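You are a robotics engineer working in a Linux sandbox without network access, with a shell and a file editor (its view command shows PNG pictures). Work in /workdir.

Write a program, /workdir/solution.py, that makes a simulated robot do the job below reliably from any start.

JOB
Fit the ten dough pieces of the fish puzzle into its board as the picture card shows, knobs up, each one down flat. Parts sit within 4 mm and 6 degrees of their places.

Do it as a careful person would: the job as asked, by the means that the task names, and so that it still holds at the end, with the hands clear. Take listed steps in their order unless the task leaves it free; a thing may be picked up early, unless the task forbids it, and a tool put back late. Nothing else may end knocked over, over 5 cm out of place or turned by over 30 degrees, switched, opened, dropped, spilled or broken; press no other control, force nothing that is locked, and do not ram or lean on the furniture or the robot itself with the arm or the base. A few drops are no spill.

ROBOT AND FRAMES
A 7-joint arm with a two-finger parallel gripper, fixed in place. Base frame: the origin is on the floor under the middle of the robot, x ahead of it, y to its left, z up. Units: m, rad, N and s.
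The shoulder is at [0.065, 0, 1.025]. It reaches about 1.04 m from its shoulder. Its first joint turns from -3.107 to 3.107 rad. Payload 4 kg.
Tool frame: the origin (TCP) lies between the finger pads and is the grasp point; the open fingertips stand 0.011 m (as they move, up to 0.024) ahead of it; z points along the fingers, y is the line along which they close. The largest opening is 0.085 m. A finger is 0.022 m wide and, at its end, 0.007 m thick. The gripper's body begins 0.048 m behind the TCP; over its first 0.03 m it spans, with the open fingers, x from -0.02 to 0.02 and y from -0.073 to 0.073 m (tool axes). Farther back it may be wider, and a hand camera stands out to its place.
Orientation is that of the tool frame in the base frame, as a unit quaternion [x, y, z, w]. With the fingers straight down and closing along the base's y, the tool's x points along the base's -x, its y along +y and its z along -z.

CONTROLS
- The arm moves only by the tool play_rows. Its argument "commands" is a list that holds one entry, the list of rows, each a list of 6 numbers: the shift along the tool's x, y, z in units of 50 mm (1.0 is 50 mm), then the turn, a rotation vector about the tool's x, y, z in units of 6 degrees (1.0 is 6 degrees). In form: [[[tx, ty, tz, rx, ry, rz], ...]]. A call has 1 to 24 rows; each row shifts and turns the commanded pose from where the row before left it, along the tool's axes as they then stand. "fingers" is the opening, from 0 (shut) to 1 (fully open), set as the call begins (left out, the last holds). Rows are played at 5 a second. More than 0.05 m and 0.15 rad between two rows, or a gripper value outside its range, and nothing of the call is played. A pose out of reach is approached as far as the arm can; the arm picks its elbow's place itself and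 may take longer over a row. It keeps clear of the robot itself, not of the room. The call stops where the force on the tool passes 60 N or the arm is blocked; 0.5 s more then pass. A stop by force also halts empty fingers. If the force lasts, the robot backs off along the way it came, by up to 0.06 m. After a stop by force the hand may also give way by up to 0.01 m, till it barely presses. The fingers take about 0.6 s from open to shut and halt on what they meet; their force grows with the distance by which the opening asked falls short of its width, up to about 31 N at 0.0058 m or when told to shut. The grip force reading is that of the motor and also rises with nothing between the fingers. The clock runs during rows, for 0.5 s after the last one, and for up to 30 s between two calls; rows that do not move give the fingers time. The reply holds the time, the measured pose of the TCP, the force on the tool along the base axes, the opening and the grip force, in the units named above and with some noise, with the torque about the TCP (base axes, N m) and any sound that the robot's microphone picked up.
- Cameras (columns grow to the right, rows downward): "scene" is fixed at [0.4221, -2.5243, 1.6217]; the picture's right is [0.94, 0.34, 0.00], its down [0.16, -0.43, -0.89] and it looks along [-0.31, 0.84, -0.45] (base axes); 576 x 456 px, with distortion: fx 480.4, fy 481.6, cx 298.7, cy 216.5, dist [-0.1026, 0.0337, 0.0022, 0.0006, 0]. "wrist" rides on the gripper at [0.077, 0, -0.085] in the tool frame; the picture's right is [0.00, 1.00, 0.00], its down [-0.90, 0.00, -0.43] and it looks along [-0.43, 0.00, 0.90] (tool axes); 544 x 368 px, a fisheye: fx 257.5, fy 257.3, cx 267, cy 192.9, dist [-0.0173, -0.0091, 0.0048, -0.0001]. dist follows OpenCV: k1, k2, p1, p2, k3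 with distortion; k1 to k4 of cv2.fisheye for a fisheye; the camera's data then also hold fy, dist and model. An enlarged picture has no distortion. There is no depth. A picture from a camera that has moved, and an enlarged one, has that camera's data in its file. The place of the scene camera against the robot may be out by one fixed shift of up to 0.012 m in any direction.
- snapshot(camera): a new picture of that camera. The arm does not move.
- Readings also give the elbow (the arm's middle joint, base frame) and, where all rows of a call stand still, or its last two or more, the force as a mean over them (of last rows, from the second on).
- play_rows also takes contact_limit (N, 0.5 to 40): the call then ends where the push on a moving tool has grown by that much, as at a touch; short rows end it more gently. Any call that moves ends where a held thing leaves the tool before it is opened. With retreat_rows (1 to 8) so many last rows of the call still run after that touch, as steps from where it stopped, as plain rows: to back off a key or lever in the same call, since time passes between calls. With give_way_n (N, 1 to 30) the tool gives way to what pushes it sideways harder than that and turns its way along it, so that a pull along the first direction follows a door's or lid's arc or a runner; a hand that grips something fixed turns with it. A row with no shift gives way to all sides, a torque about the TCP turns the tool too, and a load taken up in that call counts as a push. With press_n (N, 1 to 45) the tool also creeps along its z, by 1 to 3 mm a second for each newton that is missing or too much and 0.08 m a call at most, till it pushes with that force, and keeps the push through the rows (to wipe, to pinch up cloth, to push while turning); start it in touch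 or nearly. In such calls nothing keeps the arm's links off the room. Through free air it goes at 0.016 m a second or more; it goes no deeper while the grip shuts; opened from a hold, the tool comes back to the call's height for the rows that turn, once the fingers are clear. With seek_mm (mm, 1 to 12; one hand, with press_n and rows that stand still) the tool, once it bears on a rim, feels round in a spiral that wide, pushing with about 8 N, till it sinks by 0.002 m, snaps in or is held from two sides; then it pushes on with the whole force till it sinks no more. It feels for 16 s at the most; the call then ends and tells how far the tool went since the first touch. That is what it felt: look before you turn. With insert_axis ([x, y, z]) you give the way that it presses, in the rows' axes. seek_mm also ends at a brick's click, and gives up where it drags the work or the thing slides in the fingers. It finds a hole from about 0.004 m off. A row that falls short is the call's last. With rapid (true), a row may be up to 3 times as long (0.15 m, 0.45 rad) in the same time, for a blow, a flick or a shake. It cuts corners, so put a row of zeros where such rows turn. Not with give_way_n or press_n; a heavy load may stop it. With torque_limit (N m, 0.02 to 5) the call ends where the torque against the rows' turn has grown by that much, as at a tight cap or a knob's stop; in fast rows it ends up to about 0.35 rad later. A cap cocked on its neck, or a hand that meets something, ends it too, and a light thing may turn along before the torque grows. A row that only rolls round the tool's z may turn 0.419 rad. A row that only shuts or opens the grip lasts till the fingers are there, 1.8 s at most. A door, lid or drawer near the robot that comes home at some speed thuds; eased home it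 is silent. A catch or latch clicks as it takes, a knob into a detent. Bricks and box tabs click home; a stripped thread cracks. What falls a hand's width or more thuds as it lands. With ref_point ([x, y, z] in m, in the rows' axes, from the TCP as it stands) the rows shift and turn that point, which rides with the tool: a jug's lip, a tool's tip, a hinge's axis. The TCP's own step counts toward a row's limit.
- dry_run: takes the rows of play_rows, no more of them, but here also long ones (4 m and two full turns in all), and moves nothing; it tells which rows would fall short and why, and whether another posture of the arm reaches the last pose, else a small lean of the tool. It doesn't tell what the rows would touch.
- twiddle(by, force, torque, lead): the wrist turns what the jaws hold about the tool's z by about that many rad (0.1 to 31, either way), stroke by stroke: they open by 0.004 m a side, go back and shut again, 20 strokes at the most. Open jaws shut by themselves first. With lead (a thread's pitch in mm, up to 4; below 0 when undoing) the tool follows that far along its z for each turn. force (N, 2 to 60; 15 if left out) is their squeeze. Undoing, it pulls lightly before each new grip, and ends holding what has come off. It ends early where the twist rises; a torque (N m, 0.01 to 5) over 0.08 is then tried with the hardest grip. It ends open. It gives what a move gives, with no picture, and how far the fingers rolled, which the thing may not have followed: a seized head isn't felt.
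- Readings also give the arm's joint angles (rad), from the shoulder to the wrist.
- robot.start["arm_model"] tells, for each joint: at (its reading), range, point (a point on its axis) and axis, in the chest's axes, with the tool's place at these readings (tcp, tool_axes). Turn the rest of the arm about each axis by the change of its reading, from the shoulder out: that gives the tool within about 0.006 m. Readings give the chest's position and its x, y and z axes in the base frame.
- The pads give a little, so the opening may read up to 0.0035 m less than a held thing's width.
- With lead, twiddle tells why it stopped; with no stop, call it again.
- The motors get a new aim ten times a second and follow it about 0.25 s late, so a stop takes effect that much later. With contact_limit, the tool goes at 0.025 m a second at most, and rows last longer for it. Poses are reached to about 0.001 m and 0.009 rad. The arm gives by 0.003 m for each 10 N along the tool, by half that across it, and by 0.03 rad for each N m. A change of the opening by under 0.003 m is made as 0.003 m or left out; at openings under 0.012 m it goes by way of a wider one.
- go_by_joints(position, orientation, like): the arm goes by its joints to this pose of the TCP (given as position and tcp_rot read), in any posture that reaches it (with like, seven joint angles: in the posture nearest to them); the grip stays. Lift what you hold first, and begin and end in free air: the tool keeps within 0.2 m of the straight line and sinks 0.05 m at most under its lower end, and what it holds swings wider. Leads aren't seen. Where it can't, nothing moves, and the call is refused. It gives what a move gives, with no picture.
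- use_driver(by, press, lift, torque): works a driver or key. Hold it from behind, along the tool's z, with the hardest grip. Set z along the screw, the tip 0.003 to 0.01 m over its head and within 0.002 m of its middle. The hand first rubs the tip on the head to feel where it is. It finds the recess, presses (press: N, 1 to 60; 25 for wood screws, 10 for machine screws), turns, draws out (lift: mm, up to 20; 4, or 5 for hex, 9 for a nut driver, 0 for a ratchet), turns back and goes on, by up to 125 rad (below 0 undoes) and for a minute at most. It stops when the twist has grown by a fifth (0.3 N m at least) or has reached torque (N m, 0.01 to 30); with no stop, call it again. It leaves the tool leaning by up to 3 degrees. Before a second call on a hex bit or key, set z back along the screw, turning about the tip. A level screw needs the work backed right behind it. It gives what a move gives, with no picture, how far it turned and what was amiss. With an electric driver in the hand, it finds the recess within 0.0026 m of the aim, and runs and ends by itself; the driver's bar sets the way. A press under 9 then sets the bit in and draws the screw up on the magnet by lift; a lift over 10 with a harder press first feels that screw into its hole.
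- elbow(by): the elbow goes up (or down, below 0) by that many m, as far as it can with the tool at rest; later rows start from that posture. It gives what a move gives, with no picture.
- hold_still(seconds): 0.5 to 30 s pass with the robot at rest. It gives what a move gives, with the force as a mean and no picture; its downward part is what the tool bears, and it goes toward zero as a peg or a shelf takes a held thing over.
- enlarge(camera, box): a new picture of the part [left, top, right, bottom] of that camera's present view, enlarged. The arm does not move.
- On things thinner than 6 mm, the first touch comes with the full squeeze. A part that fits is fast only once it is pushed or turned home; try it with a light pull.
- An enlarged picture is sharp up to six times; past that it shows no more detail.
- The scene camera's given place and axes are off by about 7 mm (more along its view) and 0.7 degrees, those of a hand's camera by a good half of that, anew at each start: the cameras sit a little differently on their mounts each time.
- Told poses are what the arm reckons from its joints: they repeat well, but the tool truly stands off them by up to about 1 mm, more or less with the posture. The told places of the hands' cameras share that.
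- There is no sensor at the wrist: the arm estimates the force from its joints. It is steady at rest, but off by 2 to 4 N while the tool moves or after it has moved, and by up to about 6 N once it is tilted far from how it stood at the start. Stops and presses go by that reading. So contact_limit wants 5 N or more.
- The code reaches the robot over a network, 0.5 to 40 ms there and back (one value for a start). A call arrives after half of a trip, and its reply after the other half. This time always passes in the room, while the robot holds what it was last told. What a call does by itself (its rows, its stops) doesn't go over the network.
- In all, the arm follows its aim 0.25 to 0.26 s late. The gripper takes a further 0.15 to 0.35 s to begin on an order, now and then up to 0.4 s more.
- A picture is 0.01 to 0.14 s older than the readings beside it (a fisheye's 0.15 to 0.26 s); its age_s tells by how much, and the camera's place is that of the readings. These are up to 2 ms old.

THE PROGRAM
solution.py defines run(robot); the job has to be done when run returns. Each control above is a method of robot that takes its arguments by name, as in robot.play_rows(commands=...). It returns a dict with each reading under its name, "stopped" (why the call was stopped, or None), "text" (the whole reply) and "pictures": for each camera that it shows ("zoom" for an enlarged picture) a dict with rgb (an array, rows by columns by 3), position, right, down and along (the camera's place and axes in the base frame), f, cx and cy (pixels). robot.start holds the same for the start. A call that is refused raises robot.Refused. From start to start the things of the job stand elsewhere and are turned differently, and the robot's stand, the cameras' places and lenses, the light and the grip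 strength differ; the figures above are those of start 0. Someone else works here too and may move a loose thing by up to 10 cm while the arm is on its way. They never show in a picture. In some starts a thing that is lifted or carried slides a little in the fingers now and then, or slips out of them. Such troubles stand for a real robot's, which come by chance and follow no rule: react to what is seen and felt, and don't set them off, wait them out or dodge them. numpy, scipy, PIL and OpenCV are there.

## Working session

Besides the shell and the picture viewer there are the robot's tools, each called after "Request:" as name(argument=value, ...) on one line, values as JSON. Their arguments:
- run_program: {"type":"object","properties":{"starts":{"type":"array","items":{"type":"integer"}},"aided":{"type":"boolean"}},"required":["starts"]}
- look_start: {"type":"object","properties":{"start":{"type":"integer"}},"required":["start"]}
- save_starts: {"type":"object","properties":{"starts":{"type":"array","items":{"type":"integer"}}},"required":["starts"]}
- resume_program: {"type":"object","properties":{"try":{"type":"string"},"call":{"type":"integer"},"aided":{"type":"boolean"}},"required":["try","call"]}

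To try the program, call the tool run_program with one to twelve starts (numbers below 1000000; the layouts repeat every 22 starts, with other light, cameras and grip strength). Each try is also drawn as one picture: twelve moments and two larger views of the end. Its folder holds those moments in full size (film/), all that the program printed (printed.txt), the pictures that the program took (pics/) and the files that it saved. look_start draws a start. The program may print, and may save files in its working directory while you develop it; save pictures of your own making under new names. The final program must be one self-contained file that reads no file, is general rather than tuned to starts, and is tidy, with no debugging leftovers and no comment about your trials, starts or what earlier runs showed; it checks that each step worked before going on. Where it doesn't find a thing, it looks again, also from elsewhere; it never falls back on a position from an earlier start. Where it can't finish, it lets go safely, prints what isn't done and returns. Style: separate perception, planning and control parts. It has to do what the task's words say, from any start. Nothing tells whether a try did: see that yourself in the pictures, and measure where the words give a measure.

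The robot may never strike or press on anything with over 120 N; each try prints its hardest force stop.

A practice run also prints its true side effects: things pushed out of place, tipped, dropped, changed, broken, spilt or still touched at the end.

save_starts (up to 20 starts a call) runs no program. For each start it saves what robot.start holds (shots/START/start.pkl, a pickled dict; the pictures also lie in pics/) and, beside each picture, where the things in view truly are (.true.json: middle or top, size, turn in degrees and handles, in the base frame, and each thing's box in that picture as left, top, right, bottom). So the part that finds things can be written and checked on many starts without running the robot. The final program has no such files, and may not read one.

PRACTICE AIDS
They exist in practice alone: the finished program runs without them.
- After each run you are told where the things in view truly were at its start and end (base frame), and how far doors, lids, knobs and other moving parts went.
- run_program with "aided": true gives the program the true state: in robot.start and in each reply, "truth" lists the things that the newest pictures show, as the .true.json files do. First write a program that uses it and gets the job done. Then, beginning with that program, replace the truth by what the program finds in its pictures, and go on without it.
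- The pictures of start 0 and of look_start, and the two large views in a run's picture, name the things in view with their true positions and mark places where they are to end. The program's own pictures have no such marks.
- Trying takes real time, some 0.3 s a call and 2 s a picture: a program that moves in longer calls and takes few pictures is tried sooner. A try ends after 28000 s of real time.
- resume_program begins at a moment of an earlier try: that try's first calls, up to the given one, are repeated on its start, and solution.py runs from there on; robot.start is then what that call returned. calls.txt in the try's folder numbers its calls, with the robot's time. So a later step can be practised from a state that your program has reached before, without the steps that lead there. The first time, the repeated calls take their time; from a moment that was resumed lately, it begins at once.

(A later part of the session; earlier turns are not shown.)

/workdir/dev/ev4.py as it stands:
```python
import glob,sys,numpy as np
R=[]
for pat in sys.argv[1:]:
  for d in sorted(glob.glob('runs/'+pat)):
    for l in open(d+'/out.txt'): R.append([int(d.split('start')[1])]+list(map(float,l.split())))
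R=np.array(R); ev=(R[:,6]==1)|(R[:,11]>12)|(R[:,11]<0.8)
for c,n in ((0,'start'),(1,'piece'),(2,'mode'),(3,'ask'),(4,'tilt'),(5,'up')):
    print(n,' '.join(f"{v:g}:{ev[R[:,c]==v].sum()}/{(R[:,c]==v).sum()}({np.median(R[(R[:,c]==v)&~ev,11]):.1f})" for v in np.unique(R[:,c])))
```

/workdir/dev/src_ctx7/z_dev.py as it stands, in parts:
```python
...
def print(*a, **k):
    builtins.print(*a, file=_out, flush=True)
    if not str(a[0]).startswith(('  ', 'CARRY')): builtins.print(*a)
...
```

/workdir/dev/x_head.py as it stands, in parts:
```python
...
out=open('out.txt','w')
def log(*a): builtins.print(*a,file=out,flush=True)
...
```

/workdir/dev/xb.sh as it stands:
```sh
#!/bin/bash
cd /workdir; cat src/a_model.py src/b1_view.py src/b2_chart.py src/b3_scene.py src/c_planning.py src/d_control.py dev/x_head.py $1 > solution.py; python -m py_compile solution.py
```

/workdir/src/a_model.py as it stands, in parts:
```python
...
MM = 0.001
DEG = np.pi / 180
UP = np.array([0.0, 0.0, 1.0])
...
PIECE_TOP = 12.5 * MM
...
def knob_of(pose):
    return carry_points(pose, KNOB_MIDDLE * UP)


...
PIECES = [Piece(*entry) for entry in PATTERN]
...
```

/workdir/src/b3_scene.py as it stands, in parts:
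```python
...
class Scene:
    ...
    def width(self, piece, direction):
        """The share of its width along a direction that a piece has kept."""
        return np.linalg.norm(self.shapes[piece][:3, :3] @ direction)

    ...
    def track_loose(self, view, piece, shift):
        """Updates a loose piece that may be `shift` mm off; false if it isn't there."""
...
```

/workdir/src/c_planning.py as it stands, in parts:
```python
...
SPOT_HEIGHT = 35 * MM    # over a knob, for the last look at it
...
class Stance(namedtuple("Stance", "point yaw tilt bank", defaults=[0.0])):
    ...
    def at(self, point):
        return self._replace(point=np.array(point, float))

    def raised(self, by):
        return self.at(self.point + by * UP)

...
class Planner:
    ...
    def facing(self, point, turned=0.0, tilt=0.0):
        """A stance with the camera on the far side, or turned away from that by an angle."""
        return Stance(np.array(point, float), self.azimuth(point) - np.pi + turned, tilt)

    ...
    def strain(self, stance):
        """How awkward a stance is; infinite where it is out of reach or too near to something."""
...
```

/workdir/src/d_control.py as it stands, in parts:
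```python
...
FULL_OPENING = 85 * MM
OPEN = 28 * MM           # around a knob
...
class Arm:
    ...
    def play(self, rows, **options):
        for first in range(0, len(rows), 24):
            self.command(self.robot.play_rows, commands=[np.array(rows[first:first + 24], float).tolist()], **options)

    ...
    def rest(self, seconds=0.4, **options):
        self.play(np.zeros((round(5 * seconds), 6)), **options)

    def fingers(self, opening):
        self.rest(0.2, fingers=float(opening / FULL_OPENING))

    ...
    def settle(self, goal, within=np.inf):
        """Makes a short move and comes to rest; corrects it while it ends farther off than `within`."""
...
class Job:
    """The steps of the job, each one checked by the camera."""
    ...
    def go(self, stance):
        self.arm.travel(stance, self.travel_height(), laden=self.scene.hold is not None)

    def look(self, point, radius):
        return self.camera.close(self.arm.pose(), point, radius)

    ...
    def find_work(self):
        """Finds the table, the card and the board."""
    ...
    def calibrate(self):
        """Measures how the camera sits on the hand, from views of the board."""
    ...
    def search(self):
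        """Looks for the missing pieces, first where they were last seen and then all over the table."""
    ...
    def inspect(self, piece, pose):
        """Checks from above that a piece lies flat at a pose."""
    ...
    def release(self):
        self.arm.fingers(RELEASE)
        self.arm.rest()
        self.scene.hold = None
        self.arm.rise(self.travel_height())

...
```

```bash
cd /workdir; python dev/ev4.py '055*' | head -3; for m in 0 1 2 3 4 5; do cat runs/055*/out.txt | awk -v m=$m '$2==m{printf "%s%.1f/%.1f>%.1f/%.1f ", ($6?"*":""),$7*1000,$8,$10*1000,$11}' | cut -c1-330; echo; done
```

```text
start 27:16/72(4.3) 29:11/75(3.9) 30:10/41(4.2) 31:15/44(3.6)
piece 0:4/19(4.9) 1:5/23(3.4) 2:4/21(4.5) 3:4/18(3.6) 4:3/15(4.6) 5:3/38(4.1) 6:11/29(3.0) 7:1/22(3.8) 8:8/22(3.6) 9:9/25(4.2)
mode 0:14/41(3.8) 1:4/41(4.0) 2:8/37(4.0) 3:6/41(3.9) 4:9/33(5.2) 5:11/39(3.9)
12.5/9.2>11.6/4.9 12.5/7.8>11.6/4.5 11.2/18.9>9.2/11.6 12.0/7.7>11.6/5.3 12.0/6.9>8.8/12.4 12.5/6.2>11.6/2.8 11.6/5.2>11.6/4.3 11.6/14.9>11.2/2.8 12.0/5.3>11.6/5.0 12.0/6.0>11.6/4.1 *10.8/16.6>12.5/22.7 11.6/1.8>11.6/0.5 11.6/5.9>11.2/4.3 *12.8/6.2>12.1/4.3 *12.4/11.1>12.4/18.1 12.4/4.9>12.1/3.6 12.4/5.4>12.1/3.5 10.9/19.0>11.6/

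12.0/6.1>11.6/5.4 11.6/6.2>11.6/5.1 12.0/3.0>11.6/2.3 11.6/6.4>11.6/5.0 11.6/2.4>11.2/2.3 11.6/6.3>11.6/5.5 11.2/5.7>11.2/5.2 12.0/0.1>12.0/0.3 11.6/4.1>11.6/4.7 11.6/3.5>11.6/4.0 12.0/1.6>12.0/1.0 11.6/4.5>11.6/4.5 11.6/5.3>11.6/5.4 11.6/6.4>11.2/6.1 12.1/4.2>11.6/4.0 11.2/1.3>11.2/0.8 12.1/4.8>12.1/3.2 12.1/4.1>12.1/4.3 12.1/3

12.0/6.6>11.6/5.5 *12.7/17.0>11.2/0.1 11.6/3.9>11.6/3.5 *28.4/0.0>12.7/7.0 11.6/5.8>11.2/5.3 11.6/5.3>11.6/3.8 11.2/3.2>11.2/2.7 11.6/4.7>11.6/4.7 11.6/3.7>11.6/3.4 12.0/3.9>12.0/4.1 12.0/0.1>12.0/0.1 12.5/0.5>12.5/0.9 12.1/4.2>12.1/3.1 12.1/4.0>12.1/3.0 11.6/4.4>11.6/4.0 12.1/4.2>12.1/3.7 11.6/4.1>11.6/4.7 12.8/0.2>12.8/0.5 11.

12.0/5.2>11.6/4.3 11.6/4.7>11.6/4.6 11.2/1.6>11.2/1.9 11.6/5.0>11.6/5.2 11.6/5.1>11.6/4.7 11.2/4.4>11.2/4.4 11.6/3.3>11.6/2.3 11.2/4.3>11.2/4.0 11.6/1.2>11.6/0.8 11.6/4.0>11.6/3.9 12.5/1.0>12.5/0.4 12.1/4.3>12.1/4.2 11.2/1.3>11.2/1.2 11.6/4.4>11.6/4.2 11.6/3.3>11.6/3.9 12.1/4.3>12.1/3.9 13.6/0.0>13.6/0.0 13.6/0.0>13.6/0.0 12.1/3

11.2/8.2>11.2/6.7 11.6/6.9>11.2/6.4 12.0/1.7>12.0/1.1 12.5/1.3>12.5/0.6 11.6/1.8>11.6/1.3 11.6/3.6>11.2/2.9 12.5/2.3>12.0/1.4 10.8/5.9>10.8/5.6 12.5/3.9>12.0/1.9 12.0/1.4>12.0/0.9 12.5/1.8>12.0/1.1 12.5/0.0>12.5/0.1 11.6/5.8>11.6/5.3 11.2/6.4>11.2/6.4 11.6/0.0>11.6/0.0 11.2/2.8>10.9/3.1 11.6/6.6>11.6/5.2 11.2/7.3>11.2/6.5 12.8/0

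11.6/5.4>11.6/4.5 12.0/6.1>11.6/4.6 13.2/0.1>13.2/0.2 11.6/4.8>11.6/4.3 13.2/0.5>13.2/0.0 11.6/4.9>11.6/5.1 12.7/0.6>12.7/0.7 11.6/2.2>11.6/1.9 14.0/0.0>14.0/0.2 12.0/2.7>11.6/2.9 11.6/2.2>14.0/0.0 14.0/0.0>14.0/0.1 12.1/4.6>11.6/4.4 11.6/5.4>11.6/4.8 12.1/3.4>12.1/4.1 12.1/4.3>11.6/4.8 13.9/0.1>13.9/0.0 12.1/4.4>12.1/3.8 12.1/4
```

```bash
cd /workdir; cat > dev/e30.py <<'E'
SEQS=((10.8,),(10.8,11.7),(10.8,11.7,12.6),(10.8,12.4),(10.4,11.5))
def run(robot):
    J=Job(robot); A=J.arm; pl=J.planner; S=J.scene; rng=np.random.default_rng(int(robot.start['pictures']['wrist']['rgb'].sum()))
    J.find_work(); J.calibrate(); J.search()
    f=lambda mm: float(mm*MM/FULL_OPENING)
    for i,p in enumerate(PIECES):
        dents=0
        for turned,m in zip((0,-25,25,-50,50,-75,75,10,-10,35),np.r_[rng.permutation(len(SEQS)),rng.permutation(len(SEQS))]):
            if p not in S.loose: break
            pose=S.loose[p]; a=pl.facing(knob_of(pose),turned*DEG,16*DEG)
            if not pl.strain(a)<8: continue
            try:
                J.go(a.raised(SPOT_HEIGHT)); A.fingers(OPEN)
                if not S.track_loose(J.look(pose[:3,3]+PIECE_TOP*UP,0.07),p,3): break
                pose=S.loose[p]; a=a.at(knob_of(pose)); A.settle(a,0.6*MM); line=S.pinched[p]=A.pose()[:3,1]@pose[:3,:3]; w0=S.width(p,line)
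            except Setback: continue
            ev=0; rs=[]
            try:
                for k,x in enumerate(SEQS[m]): A.play([[0,0,0,0,0,0.01*(-1)**k]],fingers=f(x)); rs.append(A.readings)
                A.rest(3.6)
            except Setback: ev=1
            e=A.readings
            for _ in range(3):
                try: J.release(); J.inspect(p,pose); break
                except Setback: pass
            w=S.width(p,line)
            log(i,m,ev,'%.3f %.3f'%(w0,w),e['grip_width'],e['grip_force'],*['%.1f/%.1f'%(r['grip_width']*1e3,r['grip_force']) for r in rs])
            if w<0.96: break
E
bash dev/xb.sh dev/e30.py; cat > dev/ev5.py <<'E'
import glob,sys,collections,numpy as np
by=collections.defaultdict(list)
for pat in sys.argv[1:]:
  for d in sorted(glob.glob('runs/'+pat)):
    for l in open(d+'/out.txt'): w=l.split(); by[int(w[1])].append(w)
for m,v in sorted(by.items()):
    dent=[w for w in v if float(w[3])-float(w[4])>0.025]; lost=[w for w in v if w not in dent and (w[2]=='1' or float(w[6])<2)]; ok=[w for w in v if w not in dent+lost]
    print(m,'n',len(v),'dent',len(dent),'lost',len(lost),'F %.1f'%np.median([float(w[6]) for w in ok]))
    print('   D',' '.join('%.0f%%[%s>%s]'%(100*(float(w[3])-float(w[4])),','.join(w[7:]),w[6]) for w in dent)[:420])
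    print('   L',' '.join('[%s>%s]'%(','.join(w[7:]),w[6]) for w in lost)[:300])
E
```

```text
(no output)
```

Request:
run_program(starts=[27,30,31,29], aided=true)

```text
start 27: the program ran to its end; ended at 1101 s after 886 calls; force stops 0; side effects: none; picture: runs/056_start27/film.png
truly, at the start (base frame, m): puzzle board middle [0.409, 0.431, 0.738], turned -39.0 degrees; puzzle piece middle [0.687, 0.291, 0.747], turned 32.0 degrees; puzzle piece middle [0.256, 0.311, 0.747], turned -154.0 degrees; puzzle piece middle [0.221, 0.674, 0.747], turned 41.0 degrees; puzzle piece middle [0.466, 0.073, 0.747], turned -111.0 degrees; puzzle piece middle [0.233, 0.548, 0.747], turned -53.0 degrees; puzzle piece middle [0.522, 0.187, 0.747], turned -25.0 degrees; puzzle piece middle [0.164, 0.42, 0.747], turned -148.0 degrees; puzzle piece middle [0.34, 0.227, 0.747], turned -60.0 degrees; puzzle piece middle [0.035, 0.512, 0.747], turned -44.0 degrees
truly, at the end (base frame, m): puzzle board middle [0.409, 0.431, 0.738], turned -39.0 degrees; puzzle piece middle [0.682, 0.293, 0.747], turned 31.0 degrees; puzzle piece middle [0.256, 0.312, 0.747], turned -155.0 degrees; puzzle piece middle [0.22, 0.675, 0.747], turned 41.0 degrees; puzzle piece middle [0.465, 0.073, 0.747], turned -111.0 degrees; puzzle piece middle [0.231, 0.549, 0.747], turned -51.0 degrees; puzzle piece middle [0.522, 0.188, 0.747], turned -26.0 degrees; puzzle piece middle [0.165, 0.42, 0.747], turned -148.0 degrees; puzzle piece middle [0.339, 0.228, 0.747], turned -59.0 degrees; puzzle piece middle [0.033, 0.512, 0.747], turned -45.0 degrees
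truly, parts that move: top drawer slides from 0 (shut) to 475 (open) mm: 0 at the start, 0 to 0 on the way, 0 at the end; mini oven door turns from 0 (shut) to 88 (open) degrees: -0 at the start, -0 to -0 on the way, -0 at the end

start 30: the program ran to its end; ended at 717 s after 604 calls; force stops 0; side effects: none; picture: runs/056_start30/film.png
truly, at the start (base frame, m): puzzle board middle [0.504, 0.394, 0.738], turned -48.0 degrees; puzzle piece middle [0.769, 0.308, 0.747], turned -122.0 degrees; puzzle piece middle [0.347, 0.291, 0.747], turned -165.0 degrees; puzzle piece middle [0.665, 0.04, 0.747], turned 44.0 degrees; puzzle piece middle [0.434, 0.704, 0.747], turned 154.0 degrees; puzzle piece middle [0.408, 0.183, 0.747], turned 102.0 degrees; puzzle piece middle [0.225, 0.508, 0.747], turned -62.0 degrees; puzzle piece middle [0.492, 0.118, 0.747], turned 171.0 degrees; puzzle piece middle [0.239, 0.349, 0.747], turned -14.0 degrees; puzzle piece middle [0.692, 0.226, 0.747], turned 180.0 degrees; puzzle piece middle [0.347, 0.556, 0.747], turned -110.0 degrees
truly, at the end (base frame, m): puzzle board middle [0.504, 0.394, 0.738], turned -48.0 degrees; puzzle piece middle [0.347, 0.291, 0.747], turned -166.0 degrees; puzzle piece middle [0.666, 0.039, 0.747], turned 44.0 degrees; puzzle piece middle [0.434, 0.705, 0.747], turned 154.0 degrees; puzzle piece middle [0.408, 0.183, 0.747], turned 101.0 degrees; puzzle piece middle [0.224, 0.508, 0.747], turned -62.0 degrees; puzzle piece middle [0.545, 0.145, 0.747], turned 177.0 degrees; puzzle piece middle [0.239, 0.348, 0.747], turned -14.0 degrees; puzzle piece middle [0.692, 0.227, 0.747], turned 180.0 degrees; puzzle piece middle [0.346, 0.556, 0.747], turned -109.0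 degrees
truly, parts that move: mini oven door turns from 0 (shut) to 88 (open) degrees: -0 at the start, -0 to -0 on the way, -0 at the end

start 31: the program ran to its end; ended at 823 s after 674 calls; force stops 0; side effects: none; picture: runs/056_start31/film.png
truly, at the start (base frame, m): puzzle board middle [0.407, 0.435, 0.738], turned -41.0 degrees; puzzle piece middle [0.655, 0.313, 0.747], turned -98.0 degrees; puzzle piece middle [0.145, 0.509, 0.747], turned -28.0 degrees; puzzle piece middle [0.467, 0.196, 0.747], turned -68.0 degrees; puzzle piece middle [0.299, 0.722, 0.747], turned -36.0 degrees; puzzle piece middle [0.34, 0.235, 0.747], turned -147.0 degrees; puzzle piece middle [0.093, 0.63, 0.747], turned 110.0 degrees; puzzle piece middle [0.48, 0.073, 0.747], turned 112.0 degrees; puzzle piece middle [0.135, 0.384, 0.747], turned -103.0 degrees; puzzle piece middle [0.559, 0.142, 0.747], turned 32.0 degrees; puzzle piece middle [0.087, 0.453, 0.747], turned 44.0 degrees; picture card middle [0.595, 0.619, 0.858], turned -40.0 degrees
truly, at the end (base frame, m): puzzle board middle [0.407, 0.435, 0.738], turned -41.0 degrees; puzzle piece middle [0.144, 0.511, 0.747], turned -28.0 degrees; puzzle piece middle [0.467, 0.197, 0.747], turned -69.0 degrees; puzzle piece middle [0.299, 0.722, 0.747], turned -37.0 degrees; puzzle piece middle [0.341, 0.236, 0.747], turned -147.0 degrees; puzzle piece middle [0.093, 0.63, 0.747], turned 110.0 degrees; puzzle piece middle [0.48, 0.074, 0.747], turned 113.0 degrees; puzzle piece middle [0.136, 0.386, 0.747], turned -102.0 degrees; puzzle piece middle [0.559, 0.142, 0.747], turned 31.0 degrees; puzzle piece middle [0.088, 0.454, 0.747], turned 44.0 degrees

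start 29: the program ran to its end; ended at 1354 s after 1118 calls; force stops 0; side effects: none; picture: runs/056_start29/film.png
truly, at the start (base frame, m): puzzle board middle [0.517, 0.386, 0.738], turned -45.0 degrees; puzzle piece middle [0.773, 0.268, 0.747], turned 106.0 degrees; puzzle piece middle [0.407, 0.206, 0.747], turned -114.0 degrees; puzzle piece middle [0.558, 0.067, 0.747], turned 64.0 degrees; puzzle piece middle [0.467, 0.628, 0.747], turned 42.0 degrees; puzzle piece middle [0.663, 0.133, 0.747], turned 6.0 degrees; puzzle piece middle [0.288, 0.542, 0.747], turned -48.0 degrees; puzzle piece middle [0.237, 0.459, 0.747], turned 35.0 degrees; puzzle piece middle [0.477, 0.102, 0.747], turned 34.0 degrees; puzzle piece middle [0.347, 0.646, 0.747], turned -86.0 degrees
truly, at the end (base frame, m): puzzle board middle [0.517, 0.386, 0.738], turned -45.0 degrees; puzzle piece middle [0.773, 0.267, 0.747], turned 105.0 degrees; puzzle piece middle [0.409, 0.207, 0.747], turned -114.0 degrees; puzzle piece middle [0.56, 0.068, 0.747], turned 64.0 degrees; puzzle piece middle [0.469, 0.628, 0.747], turned 42.0 degrees; puzzle piece middle [0.665, 0.134, 0.747], turned 7.0 degrees; puzzle piece middle [0.291, 0.542, 0.747], turned -48.0 degrees; puzzle piece middle [0.238, 0.46, 0.747], turned 34.0 degrees; puzzle piece middle [0.478, 0.102, 0.747], turned 34.0 degrees; puzzle piece middle [0.349, 0.645, 0.747], turned -85.0 degrees; picture card middle [0.744, 0.537, 0.858], turned -45.0 degrees
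```

```bash
cd /workdir; python dev/ev5.py '056*'
```

```text
0 n 26 dent 6 lost 1 F 4.2
   D 4%[11.6/7.4>3.3] 18%[12.4/11.0>12.7] 10%[11.2/13.4>0.1] 12%[12.5/8.5>2.9] 12%[12.2/6.6>1.9] 4%[12.2/18.4>5.3]
   L [12.2/12.1>8.7]
1 n 34 dent 6 lost 0 F 4.1
   D 3%[12.4/4.5,11.2/7.6>7.2] 3%[11.9/9.8,12.9/7.8>0.2] 3%[11.9/16.2,12.9/6.9>2.9] 5%[11.9/5.7,12.2/2.0>0.7] 10%[12.2/8.3,13.3/5.8>1.7] 4%[11.0/17.3,12.9/3.0>1.4]
   L 
2 n 35 dent 5 lost 1 F 4.4
   D 22%[12.4/3.9,12.1/8.1,12.8/0.1>0.0] 12%[11.9/8.5,12.2/15.8,12.9/0.1>0.1] 5%[11.9/6.5,12.2/1.8,12.2/0.8>1.4] 5%[12.2/9.1,12.2/2.4,11.9/2.2>1.5] 3%[11.2/14.7,12.9/8.6,11.6/4.8>3.8]
   L [11.9/9.4,13.3/4.1,12.9/2.3>1.9]
3 n 31 dent 4 lost 4 F 4.2
   D 8%[11.6/16.7,12.2/0.7>0.5] 6%[12.2/7.5,12.9/0.4>0.4] 5%[10.6/14.5,13.3/0.5>0.4] 9%[11.0/19.0,12.9/0.2>0.0]
   L [12.0/19.3,13.2/2.8>1.1] [12.2/19.5,13.3/1.3>0.0] [12.2/7.3,12.9/1.9>0.5] [11.8/17.9,13.3/0.9>0.8]
4 n 36 dent 7 lost 0 F 5.2
   D 7%[11.6/7.7,12.0/2.6>1.3] 10%[11.2/19.2,12.0/0.6>0.6] 18%[11.6/16.8,11.6/18.7>0.0] 13%[12.4/8.2,12.1/0.2>0.5] 3%[12.4/5.1,10.9/8.5>7.3] 11%[12.5/9.1,12.5/0.3>0.7] 6%[10.6/18.0,12.5/1.5>1.0]
   L 
```

```bash
cd /workdir; ls; ls runs | tail -5; wc -l src/*; grep -n "fell short" runs/051_start23/out.txt | head -20
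```

```text
__pycache__
dev
pics
runs
shots
solution.py
src
start0
055_start31
056_start27
056_start29
056_start30
056_start31
  262 src/a_model.py
  298 src/b1_view.py
  156 src/b2_chart.py
  304 src/b3_scene.py
  395 src/c_planning.py
  528 src/d_control.py
   34 src/z_dev.py
 1977 total
175:The red belly fin: the arm fell short of its aim.
177:The red belly fin: the arm fell short of its aim.
179:The red belly fin: the arm fell short of its aim.
181:The red belly fin: the arm fell short of its aim.
183:The red belly fin: the arm fell short of its aim.
185:The red belly fin: the arm fell short of its aim.
187:The red belly fin: the arm fell short of its aim.
189:The red belly fin: the arm fell short of its aim.
191:The red belly fin: the arm fell short of its aim.
193:The red belly fin: the arm fell short of its aim.
195:The red belly fin: the arm fell short of its aim.
197:The red belly fin: the arm fell short of its aim.
199:The pink lower middle: the arm fell short of its aim.
```

```bash
cd /workdir; cat src/d_control.py
```

```text
# ======================================================================
# Control
# ======================================================================

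FULL_OPENING = 85 * MM
OPEN = 28 * MM           # around a knob
RELEASE = 23 * MM        # among the other knobs
PINCH = 10.8 * MM        # on a knob; adjusted from grip to grip
CREEP_TIME = 3.0         # s; so long the dough gives between the fingers
LEAST_GRIP = 1.0         # N; below it nothing is held
SAFE_GRIP = 2.0          # N; enough for a carry
GOOD_GRIP = 4.0          # N; firm, and still less than dents the dough


class Arm:
    """Moves the hand from stance to stance and works the fingers."""

    def __init__(self, robot, planner):
        self.robot, self.planner = robot, planner
        self.readings = robot.start
        self.stance = planner.stance_of(self.pose())

    def pose(self):
        return tool_pose(self.readings)

    def opening(self):
        return self.readings["grip_width"]

    def grips(self):
        return self.readings["grip_force"] > LEAST_GRIP and 4 * MM < self.opening() < 17 * MM

    def command(self, control, **arguments):
        try:
            self.readings = control(**arguments)
        except self.robot.Refused as refusal:
            self.abandon(Refusal(f"the robot refused a move ({refusal})"))
        if self.readings["stopped"]:
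            print("   STOP", self.readings["grip_width"], self.readings["grip_force"], self.readings["force"], self.readings["position"])  #D
            self.abandon(Setback(f"a move was cut short ({self.readings['stopped']})"))

    def abandon(self, setback):
        self.stance = self.planner.stance_of(self.pose())
        raise setback

    def play(self, rows, **options):
        for first in range(0, len(rows), 24):
            self.command(self.robot.play_rows, commands=[np.array(rows[first:first + 24], float).tolist()], **options)

    def swing(self, pose, posture):
        self.command(self.robot.go_by_joints, position=pose[:3, 3].tolist(), like=list(posture),
                     orientation=Rotation.from_matrix(pose[:3, :3]).as_quat().tolist())

    def rest(self, seconds=0.4, **options):
        self.play(np.zeros((round(5 * seconds), 6)), **options)

    def fingers(self, opening):
        self.rest(0.2, fingers=float(opening / FULL_OPENING))

    def follow(self, way, step, angle, **options):
        """Goes through stances in rows of at most `step` and `angle`."""
        poses = [self.pose()]
        for start, end in zip([self.stance] + way, way):
            count = int(max(np.divide(start.gap(end), (step, angle)))) + 1
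            poses += [start.toward(end, share).pose() for share in np.arange(1, count + 1) / count]
        changes = [difference(np.linalg.inv(pose) @ following, np.eye(4)) for pose, following in zip(poses, poses[1:])]
        self.play(np.array(changes) / np.repeat([50 * MM, 6 * DEG], 3), **options)
        self.stance = way[-1]
        error = difference(self.pose(), poses[-1])
        if np.linalg.norm(error[:3]) > 12 * MM or np.linalg.norm(error[3:]) > 5 * DEG:
            self.abandon(Setback("the arm fell short of its aim"))

    def settle(self, goal, within=np.inf):
        """Makes a short move and comes to rest; corrects it while it ends farther off than `within`."""
        pose, shift = goal.pose(), np.zeros(3)
        underside = goal.point - KNOB_MIDDLE * UP
        for _ in range(4):
            aim = goal.at(goal.point + shift)
            try:
                self.swing(aim.pose(), self.readings["joint angles"])
            except Refusal:
                print("   REFUSED settle")  #D
                self.follow([aim], 8 * MM, 2 * DEG)
            self.stance = goal
            self.rest()
            miss = (carry_points(self.pose() @ np.linalg.inv(pose), underside) - underside) * (1, 1, 0)
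            if within < 1: print("   settle", np.round(miss * 1e3, 2))  #D
            if np.linalg.norm(miss) < within:
                return
            shift -= 0.6 * miss

    def rise(self, height):
        if self.stance.point[2] < height - MM:
            self.follow([self.stance.level(height)], 12 * MM, 2 * DEG)

    def unfold(self):
        """Brings the arm back into its usual posture, high over the table, if it has left it."""
        joints = self.readings["joint angles"]
        if joints[5] < 0 or abs(joints[2]) > 1.8 or abs(joints[4]) > 2.4:
            print("   UNFOLD", joints)  #D
            home, posture = self.planner.home()
            with suppress(Setback):
                self.follow([self.stance.at(home.point)], 35 * MM, 7 * DEG)
            self.swing(home.pose(), posture)
            self.stance = home

    def travel(self, goal, height, laden):
        """Goes to a stance, keeping at least at a height on the way."""
        self.rise(height)
        if not laden:
            self.unfold()
        above = goal.level(max(goal.point[2], height))
        way = self.planner.route(self.stance, above) + ([goal] if goal.point[2] < height else [])
        self.follow(way, *((20 * MM, 4.5 * DEG) if laden else (35 * MM, 7 * DEG)))
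        sag = self.planner.raised_elbow(self.pose())[1][2] - self.readings["elbow"][2]
        print("   travel", len(way), np.round(difference(self.pose(), goal.pose()) * K, 1), "sag %.3f" % sag, self.readings["joint angles"])  #D
        if sag > 0.035:
            self.command(self.robot.elbow, by=float(sag))
        self.settle(goal)


class Job:
    """The steps of the job, each one checked by the camera."""

    ATTEMPTS = 12    # carries of one piece

    def __init__(self, robot):
        self.scene = Scene()
        self.camera = Camera(robot, lambda: self.arm.opening())
        self.planner = Planner(robot.start, self.scene, self.camera.in_tool)
        self.arm = Arm(robot, self.planner)
        self.attempts = dict.fromkeys(PIECES, 0)
        self.pinch = PINCH
        self.tighter = dict.fromkeys(PIECES, 0.0)
        self.shunned = {piece: [] for piece in PIECES}
        self.last_seen = {}

    def travel_height(self):
        hold, droop = self.scene.hold, 0
        if hold and tipped(self.held_pose()):
            droop = 2 * hold.piece.radius - KNOB_MIDDLE
        elif hold:
            droop = hold.piece.radius * np.sin(lean_of(self.held_pose()))
        return self.scene.tallest() + TRAVEL_RISE + droop

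    def go(self, stance):
        self.arm.travel(stance, self.travel_height(), laden=self.scene.hold is not None)

    def look(self, point, radius):
        return self.camera.close(self.arm.pose(), point, radius)

    def look_down(self, point, distance, radius, slant=0.0, aside=0.0):
        self.go(self.planner.lookout(point, distance, self.arm.stance, slant, aside))
        return self.look(point, radius)

    # ---- finding things ----

    def table_in(self, views):
        return find_table(views, np.r_[views[0].eye[:2], TABLE_HEIGHT], self.planner.shoulder)

    def find_work(self):
        """Finds the table, the card and the board."""
        table = self.table_in([self.camera.view(self.camera.first)])
        self.arm.fingers(OPEN)
        for turned in np.array([0, 90, -90]) * DEG:
            if table is None:
                self.go(self.planner.facing(self.arm.stance.point, turned, 15 * DEG))
                table = self.table_in([self.camera.wide(rebalance=True)])
        if table is None:
            raise Setback("the table was not found")

        scene, views = self.scene, []
        for stance in self.planner.overviews(table.pose[:3, 3]):
            self.go(stance)
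            views.append(self.camera.wide(rebalance=not views))
            scene.table = self.table_in(views) or table
            if scene.card is None:
                scene.card = find_card(views[-1], scene.table)
            if scene.board is None:
                scene.find_board(views[-1])
            if len(views) > 1 and scene.card is not None and scene.board is not None:
                return
        if scene.board is None:
            raise Setback("the board was not found")

    def watch_board(self, view):
        """Updates the board from a view; if it has been moved, finds it again and returns false."""
        if self.scene.track_board(view):
            return True
        wide = self.camera.wide()
        if self.scene.track_board(wide):
            return True
        if not self.scene.find_board(wide):
            if self.scene.hold:
                raise Setback("the board is not where it was")
            for stance in self.planner.overviews(self.scene.table.pose[:3, 3]):
                self.go(stance)
                if self.scene.find_board(self.camera.wide()):
                    break
        return False

    def calibrate(self):
        """Measures how the camera sits on the hand, from views of the board."""
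        scene = self.scene
        for _ in range(4):
            views, fits = [], []
            for stance in self.planner.calibration_stances():
                self.go(stance)
                view = self.look(scene.board[:3, 3], 0.13)
                fit = scene.fit_board(view, scene.board, 10, 6, (14, 8, 4, 2, 1))
                print("   cal", np.round(fit.params * K, 1), round(fit.support, 2), fit.length)  #D
                if fit.support < 0.6 or fit.length < 100:
                    self.watch_board(view)
                    break
                views.append(view)
                fits.append(fit)
            else:
                mount, board, misfit = solve_mount(views, fits)
                print("   mount", np.round(difference(mount, np.eye(4)) * K, 2), np.round(board[:3, 3], 4), round(misfit, 2))  #D
                if misfit < 2.5:
                    self.camera.mount, scene.board, scene.height = mount, board, board[2, 3]
                    return
                scene.board = fits[-1].pose
        raise Setback("the views of the board do not agree")

    def examine(self, colour, point):
        """Takes a close look at a patch of colour, and from more sides if it doesn't lie flat on the table."""
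        scene = self.scene
        above = self.look_down(point, 0.2, 0.11)
        patch = scene.patch_near(above, colour, point)
        if patch is None:
            return
        point = patch.mean(0)
        if scene.board_gap(point) > 0.02 and scene.identify(above, colour, point):
            return
        scene.track_board(above)
        views = [above, self.look_down(point, 0.2, 0.1, slant=25 * DEG)]
        if scene.triangulate(views, colour, point):
            return
        views.append(self.look_down(point, 0.2, 0.1, slant=25 * DEG, aside=110 * DEG))
        if not scene.find_tumbled(views, colour, point):
            scene.strays.append((colour, point))

    def spot(self):
        """Looks for the missing pieces from where the hand is.  Returns the patches of colour that stay unclear."""
        scene, view = self.scene, self.camera.wide()
        unclear = []
        for colour in dict.fromkeys(piece.colour for piece in scene.missing()):
            for patch in scene.patches(view, colour, scene.table.pose[:3, 3], 0.56, 3 * MM):
                point = patch.mean(0)
                if scene.lacks(colour) and not (
                        scene.board_gap(point) > 0.02 and scene.identify(self.look(point, 0.06), colour, point)):
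                    unclear.append((colour, point))
        return unclear

    def search(self):
        """Looks for the missing pieces, first where they were last seen and then all over the table."""
        scene, planner = self.scene, self.planner
        nearby = [planner.lookout(self.last_seen[piece], 0.28, self.arm.stance)
                  for piece in scene.missing() if piece in self.last_seen]
        scene.strays, examined = [], []
        for number, stance in enumerate(nearby + planner.overviews(scene.table.pose[:3, 3])):
            if not scene.missing():
                return
            self.go(stance)
            unclear = self.spot()
            for colour, point in unclear if nearby or number > 1 else []:
                if scene.lacks(colour) and sum(np.linalg.norm(point - other) < 0.03 for other in examined) < 2:
                    examined.append(point)
                    self.examine(colour, point)

    def inspect(self, piece, pose):
        """Checks from above that a piece lies flat at a pose."""
        self.last_seen[piece] = pose[:3, 3]
        local = np.linalg.inv(self.scene.board) @ pose
        view = self.look_down(pose[:3, 3] + PIECE_TOP * UP, 0.18, 0.09)
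        if self.scene.board_gap(pose[:3, 3]) == 0:
            self.watch_board(view)
            pose = self.scene.board @ local
        if not self.scene.confirm(view, piece, pose):
            self.examine(piece.colour, pose[:3, 3] + PIECE_TOP * UP)

    # ---- handling a piece ----

    def squeeze(self, piece):
        """Closes the fingers on a knob, and learns from the force how far to close them next time."""
        width = min(self.scene.width(piece, self.scene.pinched[piece]) + 0.03, 1)
        self.arm.fingers(width * (self.pinch - self.tighter[piece]))
        print("   pinch", round(width * (self.pinch - self.tighter[piece]) * 1e3, 2), self.arm.opening(), self.arm.readings["grip_force"])  #D
        self.arm.rest(CREEP_TIME)
        force = self.arm.readings["grip_force"]
        print("   steady", self.arm.opening(), force)  #D
        if width == 1 and not self.tighter[piece] and LEAST_GRIP < force < 2 * GOOD_GRIP:
            self.pinch += 0.3 * MM * np.clip(force - GOOD_GRIP, -1.5, 1.5)
        if force < SAFE_GRIP:
            self.tighter[piece] += (1.5 - force / SAFE_GRIP) * MM
            raise Setback("the grip is too weak")

    def pick(self, piece, stance):
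        """Pinches a piece's knob, measures how it sits in the fingers, and lifts it."""
        scene, arm = self.scene, self.arm
        point = self.last_seen[piece] = scene.loose[piece][:3, 3]
        self.go(stance.raised(SPOT_HEIGHT))
        arm.fingers(OPEN)
        if not scene.track_loose(self.look(point + PIECE_TOP * UP, 0.07), piece, 3):
            scene.forget(piece)
            raise Setback("it is not where it was")
        pose = scene.loose[piece]
        arm.settle(stance.at(knob_of(pose)), 0.6 * MM)
        scene.pinched[piece] = arm.pose()[:3, 1] @ pose[:3, :3]
        try:
            self.squeeze(piece)
            if not scene.take_hold(self.look(point + PIECE_TOP * UP, 0.065), piece):
                raise Setback("it is not between the fingers")
        except Setback as setback:
            print(f"The {piece.name}: {setback}.")
            self.release()
            self.inspect(piece, pose)
            return False
        arm.rise(max(self.travel_height(), arm.stance.point[2] + 0.04))
        return True

    def held_pose(self):
        return self.arm.pose() @ self.scene.hold.pose

    def bring(self, goal, rise, within=np.inf):
        """Moves the held piece to a height over a level pose."""
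        self.arm.settle(self.arm.stance.moving(self.scene.hold, frame(rise * UP) @ goal), within)

    def release(self):
        self.arm.fingers(RELEASE)
        self.arm.rest()
        self.scene.hold = None
        self.arm.rise(self.travel_height())

    def lay_down(self, stance, goal):
        """Puts the held piece on the table."""
        scene, piece = self.scene, self.scene.hold.piece
        self.go(stance.level(self.travel_height()))
        scene.track_hold(self.look(self.held_pose()[:3, 3], 0.075))
        self.bring(goal, 0.03)
        self.bring(goal, piece.radius * np.sin(lean_of(self.held_pose())) + 0.5 * MM)
        self.release()
        self.inspect(piece, goal)

    def align(self):
        """Brings the held piece just over its seat, and returns the seat."""
        scene, piece = self.scene, self.scene.hold.piece
        for _ in range(7):
            held = self.held_pose()
            view = self.look((held[:3, 3] + carry_points(scene.board, piece.place[:3, 3])) / 2, 0.095)
            if scene.track_hold(view) is None:
                raise Setback("it is not seen in the fingers")
            if not self.watch_board(view):
                stance = self.arm.stance.moving(scene.hold, scene.board @ piece.place)
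                if not np.isfinite(self.planner.strain(stance)):
                    raise Setback("its seat is out of reach with this grip")
                self.go(stance.level(self.travel_height()))
                continue
            scene.track_seated(view)
            seat = scene.board @ best_seat(piece, scene.hold.shape, scene)
            held = self.held_pose()
            slide = np.linalg.norm(knob_of(held) - self.arm.stance.point)
            askew = abs(held[:3, 2] @ hand_axes(view.tool)[:, 1])
            error = difference(held, frame(HOVER * UP) @ seat)
            print("   align", np.round(error * K, 2), "seat", np.round(difference(np.linalg.inv(scene.board) @ seat, piece.place) * K, 2)[[0, 1, 5]], "slide %.1f" % (slide * 1e3), self.arm.readings["grip_force"])  #D
            if slide > 5 * MM or askew > 3 * DEG or lean_of(held) > 12 * DEG:
                raise Setback("it has slid in the fingers")
            miss = np.linalg.norm(error[:2]) + abs(error[5]) * piece.radius + abs(error[2]) / 4
            if miss > 0.6 * MM:
                self.bring(seat, HOVER, 0.35 * MM)
            if miss < 1.5 * MM:
                return seat
        raise Setback("it does not come to rest over its seat")

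    def seat(self, stance):
        """Lowers the held piece into its seat, and lifts it again if it catches on an edge."""
        scene, arm, piece = self.scene, self.arm, self.scene.hold.piece
        self.go(stance.level(self.travel_height()))
        for _ in range(3):
            seat = self.align()
            over = arm.stance
            self.bring(seat, 5.5 * MM)
            moved = scene.track_hold(self.look(seat[:3, 3] + PIECE_TOP * UP, 0.065))
            print("   half down", moved, arm.readings["grip_force"], arm.readings["force"])  #D
            if moved is None or moved < 2 * MM:
                self.bring(seat, 0.3 * MM, 0.35 * MM)
                print("   floor", np.round(difference(self.held_pose(), seat) * K, 2), np.round(difference(np.linalg.inv(scene.board) @ self.held_pose(), piece.place) * K, 2)[[0, 1, 5]], np.round(np.linalg.inv(arm.pose())[:3] @ np.r_[knob_of(self.held_pose()), 1] * 1e3, 2))  #D
                self.release()
                self.inspect(piece, seat)
                return
            arm.settle(over.raised(8 * MM))
        raise Setback("it catches on an edge")

    def pick_by_faces(self, piece, carry):
        """Pinches the raised edge of a piece that has tipped over."""
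        scene, arm = self.scene, self.arm
        pose = scene.loose[piece]
        self.last_seen[piece] = pose[:3, 3]
        arm.fingers(OPEN + 18 * MM * np.sin(abs(lean_of(pose) - lean_of(carry.stopover))))
        self.go(carry.start.backed(SPOT_HEIGHT))
        scene.forget(piece)
        arm.follow([carry.start, carry.end], 5 * MM, 2 * DEG, contact_limit=8)
        scene.pinched[piece] = UP
        arm.fingers(scene.width(piece, UP) * self.pinch * PIECE_TOP / (2 * KNOB_RADIUS))
        print("   edge", np.round(np.array(carry.start[1:]) / DEG), round(lean_of(pose) / DEG), arm.opening(), arm.readings["grip_force"])  #D
        arm.rest(CREEP_TIME)
        print("   edge steady", arm.opening(), arm.readings["grip_force"])  #D
        if not arm.grips():
            raise Setback("its edge is not between the fingers")
        scene.hold = Hold(piece, np.linalg.inv(arm.pose()) @ carry.stopover, scene.shapes[piece])

    def tip_back(self):
        """Stands a piece that is held by its faces on the table at a slant, and lets it sink down flat."""
        arm, piece = self.arm, self.scene.hold.piece
        stance = self.planner.tipping_back(arm.stance)
        self.go(stance)
        self.last_seen[piece] = np.r_[self.held_pose()[:2, 3], self.scene.height]
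        arm.fingers(RELEASE)
        self.scene.hold = None
        arm.follow([stance.backed(SPOT_HEIGHT)], 4 * MM, 2 * DEG)

    def set_aside(self):
        self.arm.rise(self.travel_height())
        if tipped(self.held_pose()):
            self.tip_back()
        else:
            self.lay_down(*self.planner.setting_down(self.arm.stance))

    def set_down_here(self):
        """Lowers the held piece until it rests on what is below."""
        with suppress(Setback):
            self.arm.follow([self.arm.stance.level(self.scene.height + KNOB_MIDDLE)], 4 * MM, 2 * DEG, contact_limit=5)
        self.release()

    def recover(self):
        """After a setback, lays down what is still held and gets the hand clear."""
        scene, arm = self.scene, self.arm
        for unload in (self.set_aside, self.set_aside, self.set_down_here, self.release):
            try:
                arm.rest()
                if scene.hold:
                    self.last_seen[scene.hold.piece] = np.r_[arm.stance.point[:2], scene.height]
                if scene.hold and arm.grips():
                    unload()
                else:
                    self.release()
                return
            except Setback as setback:
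                print(f"While recovering, {setback}.")

    # ---- the whole job ----

    def next_carry(self):
        """The piece to move next and its carry: first what isn't flat on the table, then what is easiest."""
        scene = self.scene
        waiting = [piece for piece in scene.loose if self.attempts[piece] < self.ATTEMPTS]
        in_the_way = [piece for piece in waiting if not scene.on_table(piece)]
        for group in (in_the_way, waiting):
            carries = [(piece, self.planner.carry(piece, self.shunned[piece])) for piece in group]
            carries = [(piece, carry) for piece, carry in carries
                       if carry and (carry.stopover is not None or not scene.blocked(piece))]
            if carries:
                return min(carries, key=lambda entry: entry[1].cost - 2 * scene.loose[entry[0]][2, 3] / PIECE_TOP)
        return None, None

    def move(self, piece, carry):
        if tipped(self.scene.loose[piece]):
            self.pick_by_faces(piece, carry)
            self.set_aside()
        elif self.pick(piece, carry.start):
            if carry.stopover is None:
                self.shunned[piece].append(self.scene.pinched[piece])
                self.seat(carry.end)
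            else:
                self.lay_down(carry.end, carry.stopover)

    def fit_pieces(self):
        """Carries pieces until all that can be found are seated."""
        while True:
            self.search()
            piece, carry = self.next_carry()
            if piece is None:
                return
            self.attempts[piece] += 1
            print("CARRY", piece.name, round(carry.cost, 1), round(carry.start.tilt / DEG), carry.stopover is not None, "t", self.arm.readings["t"])  #D
            try:
                self.move(piece, carry)
            except Setback as setback:
                print(f"The {piece.name}: {setback}.")
                self.recover()

    def check_board(self):
        """Looks at the whole board once more, and leaves the hand high over it."""
        scene = self.scene
        for _ in range(2):
            centre = scene.board[:3, 3]
            self.go(self.planner.lookout(centre, 0.27, self.planner.facing(centre)))
            if self.watch_board(self.look(centre, 0.15)):
                break
        poses = {piece: scene.board @ pose for piece, pose in scene.seated.items()}
        unsure = [piece for piece, pose in poses.items()
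                  if not scene.confirm(self.look(pose[:3, 3] + PIECE_TOP * UP, 0.06), piece, pose)]
        for piece in unsure:
            self.inspect(piece, poses[piece])

    def run(self):
        calibrated = False
        for _ in range(4):
            try:
                if not calibrated:
                    self.find_work()
                    self.calibrate()
                    calibrated = True
                self.fit_pieces()
                self.check_board()
                if len(self.scene.seated) == len(PIECES):
                    break
            except Setback as setback:
                print(f"Setback: {setback}.")
                self.recover()
        left = [piece.name for piece in PIECES if piece not in self.scene.seated]
        print(f"Not in place: {', '.join(left)}." if left else "All ten pieces are down flat in their places.")


def run(robot):
    Job(robot).run()
```

```bash
cd /workdir; sed -n 160,215p runs/051_start23/out.txt | cut -c1-220
```

```text
   settle [ 0.4  -0.18 -0.  ]
  pic 45 align call 184 t 195.7
   held [-0.01 -0.04 -0.   -0.    0.   -0.12 -0.12] 0.87 60+0
   board [ 0.05 -0.22  0.11  0.    0.01 -0.06] 0.91 184
   align [ 0.4   0.07 -0.33 -0.   -0.09 -0.06] seat [-0.1   0.11 -0.33] slide 1.6 3.8
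  pic 46 seat call 187 t 197.6
   held [ 0.06  0.09  0.    0.   -0.   -0.06  0.1 ] 0.84 53+0
   half down 0.00013368089679774642 3.4 [0.1, 0.7, 0.6]
   settle [0.19 0.21 0.  ]
   floor [ 0.19  0.21  0.37 -0.   -0.09 -0.12] [-0.09  0.4  -0.45] [-2.74 -0.42 15.9 ]
   travel 1 [-0.3 -0.  -0.4  0.2  0.3  0.1] sag 0.037 [0.284, 1.073, -0.696, 1.007, 0.412, 1.269, 1.689]
  pic 47 inspect call 197 t 207.5
   board [ 0.06  0.21 -0.13  0.03 -0.03  0.  ] 0.8 228
   confirm orange lower tail [-0.28  0.39  0.   -0.   -0.   -1.68 -0.18] 0.91 117+0 [ 0.11 -0.06  0.1   0.09  0.42  0.06 -0.12] 0.91 116+30
CARRY red belly fin 0.6 24 False t 207.5
The red belly fin: the arm fell short of its aim.
CARRY red belly fin 0.6 24 False t 219.4
The red belly fin: the arm fell short of its aim.
CARRY red belly fin 0.6 24 False t 224.5
The red belly fin: the arm fell short of its aim.
CARRY red belly fin 0.6 24 False t 229.6
The red belly fin: the arm fell short of its aim.
CARRY red belly fin 0.6 24 False t 234.6
The red belly fin: the arm fell short of its aim.
CARRY red belly fin 0.6 24 False t 239.7
The red belly fin: the arm fell short of its aim.
CARRY red belly fin 0.6 24 False t 244.8
The red belly fin: the arm fell short of its aim.
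CARRY red belly fin 0.6 24 False t 249.9
The red belly fin: the arm fell short of its aim.
CARRY red belly fin 0.6 24 False t 255.2
The red belly fin: the arm fell short of its aim.
CARRY red belly fin 0.6 24 False t 260.2
The red belly fin: the arm fell short of its aim.
CARRY red belly fin 0.6 24 False t 265.3
The red belly fin: the arm fell short of its aim.
CARRY red belly fin 0.6 24 False t 270.5
The red belly fin: the arm fell short of its aim.
CARRY pink lower middle 1.1 8 False t 275.5
The pink lower middle: the arm fell short of its aim.
CARRY pink lower middle 1.1 8 False t 282.3
   travel 3 [ 0.1  0.3 -0.   0.1 -0.1 -0.1] sag 0.011 [0.41, 0.66, -0.394, 1.881, 0.164, 0.689, 1.754]
  pic 48 pick call 257 t 292.6
   loose [-0.73  0.26  0.   -0.   -0.    0.06  0.  ] 0.94 123+0 [1. 1. 1. 1.]
   settle [ 0.   -0.02 -0.  ]
   pinch 10.83 0.0128 6.3
   steady 0.0122 3.7
  pic 49 pick call 262 t 299.2
   pinched [ 0.33  1.13 -0.01  0.01  0.03 -0.63 -3.65] 0.78 72+0
   travel 1 [-0.1  0.3 -0.2  0.1 -0.1 -0.3] sag 0.009 [1.171, 0.817, 0.398, 1.403, -0.255, 0.871, -0.567]
  pic 50 align call 268 t 309.8
   held [ 0.08  0.04 -0.    0.    0.    0.11 -0.13] 0.82 75+0
   board [-0.2  -0.21  0.02  0.03  0.01  0.03] 0.99 190
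   neighbour yellow head [-0.05  0.05  0.    0.   -0.    0.2  -0.  ] 0.97 83+0
   neighbour blue lower front [-0.01 -0.15  0.   -0.    0.   -0.15  0.  ] 0.92 65+0
   neighbour orange lower tail [-0.05  0.23  0.    0.    0.   -0.06  0.  ] 0.97 113+0
```

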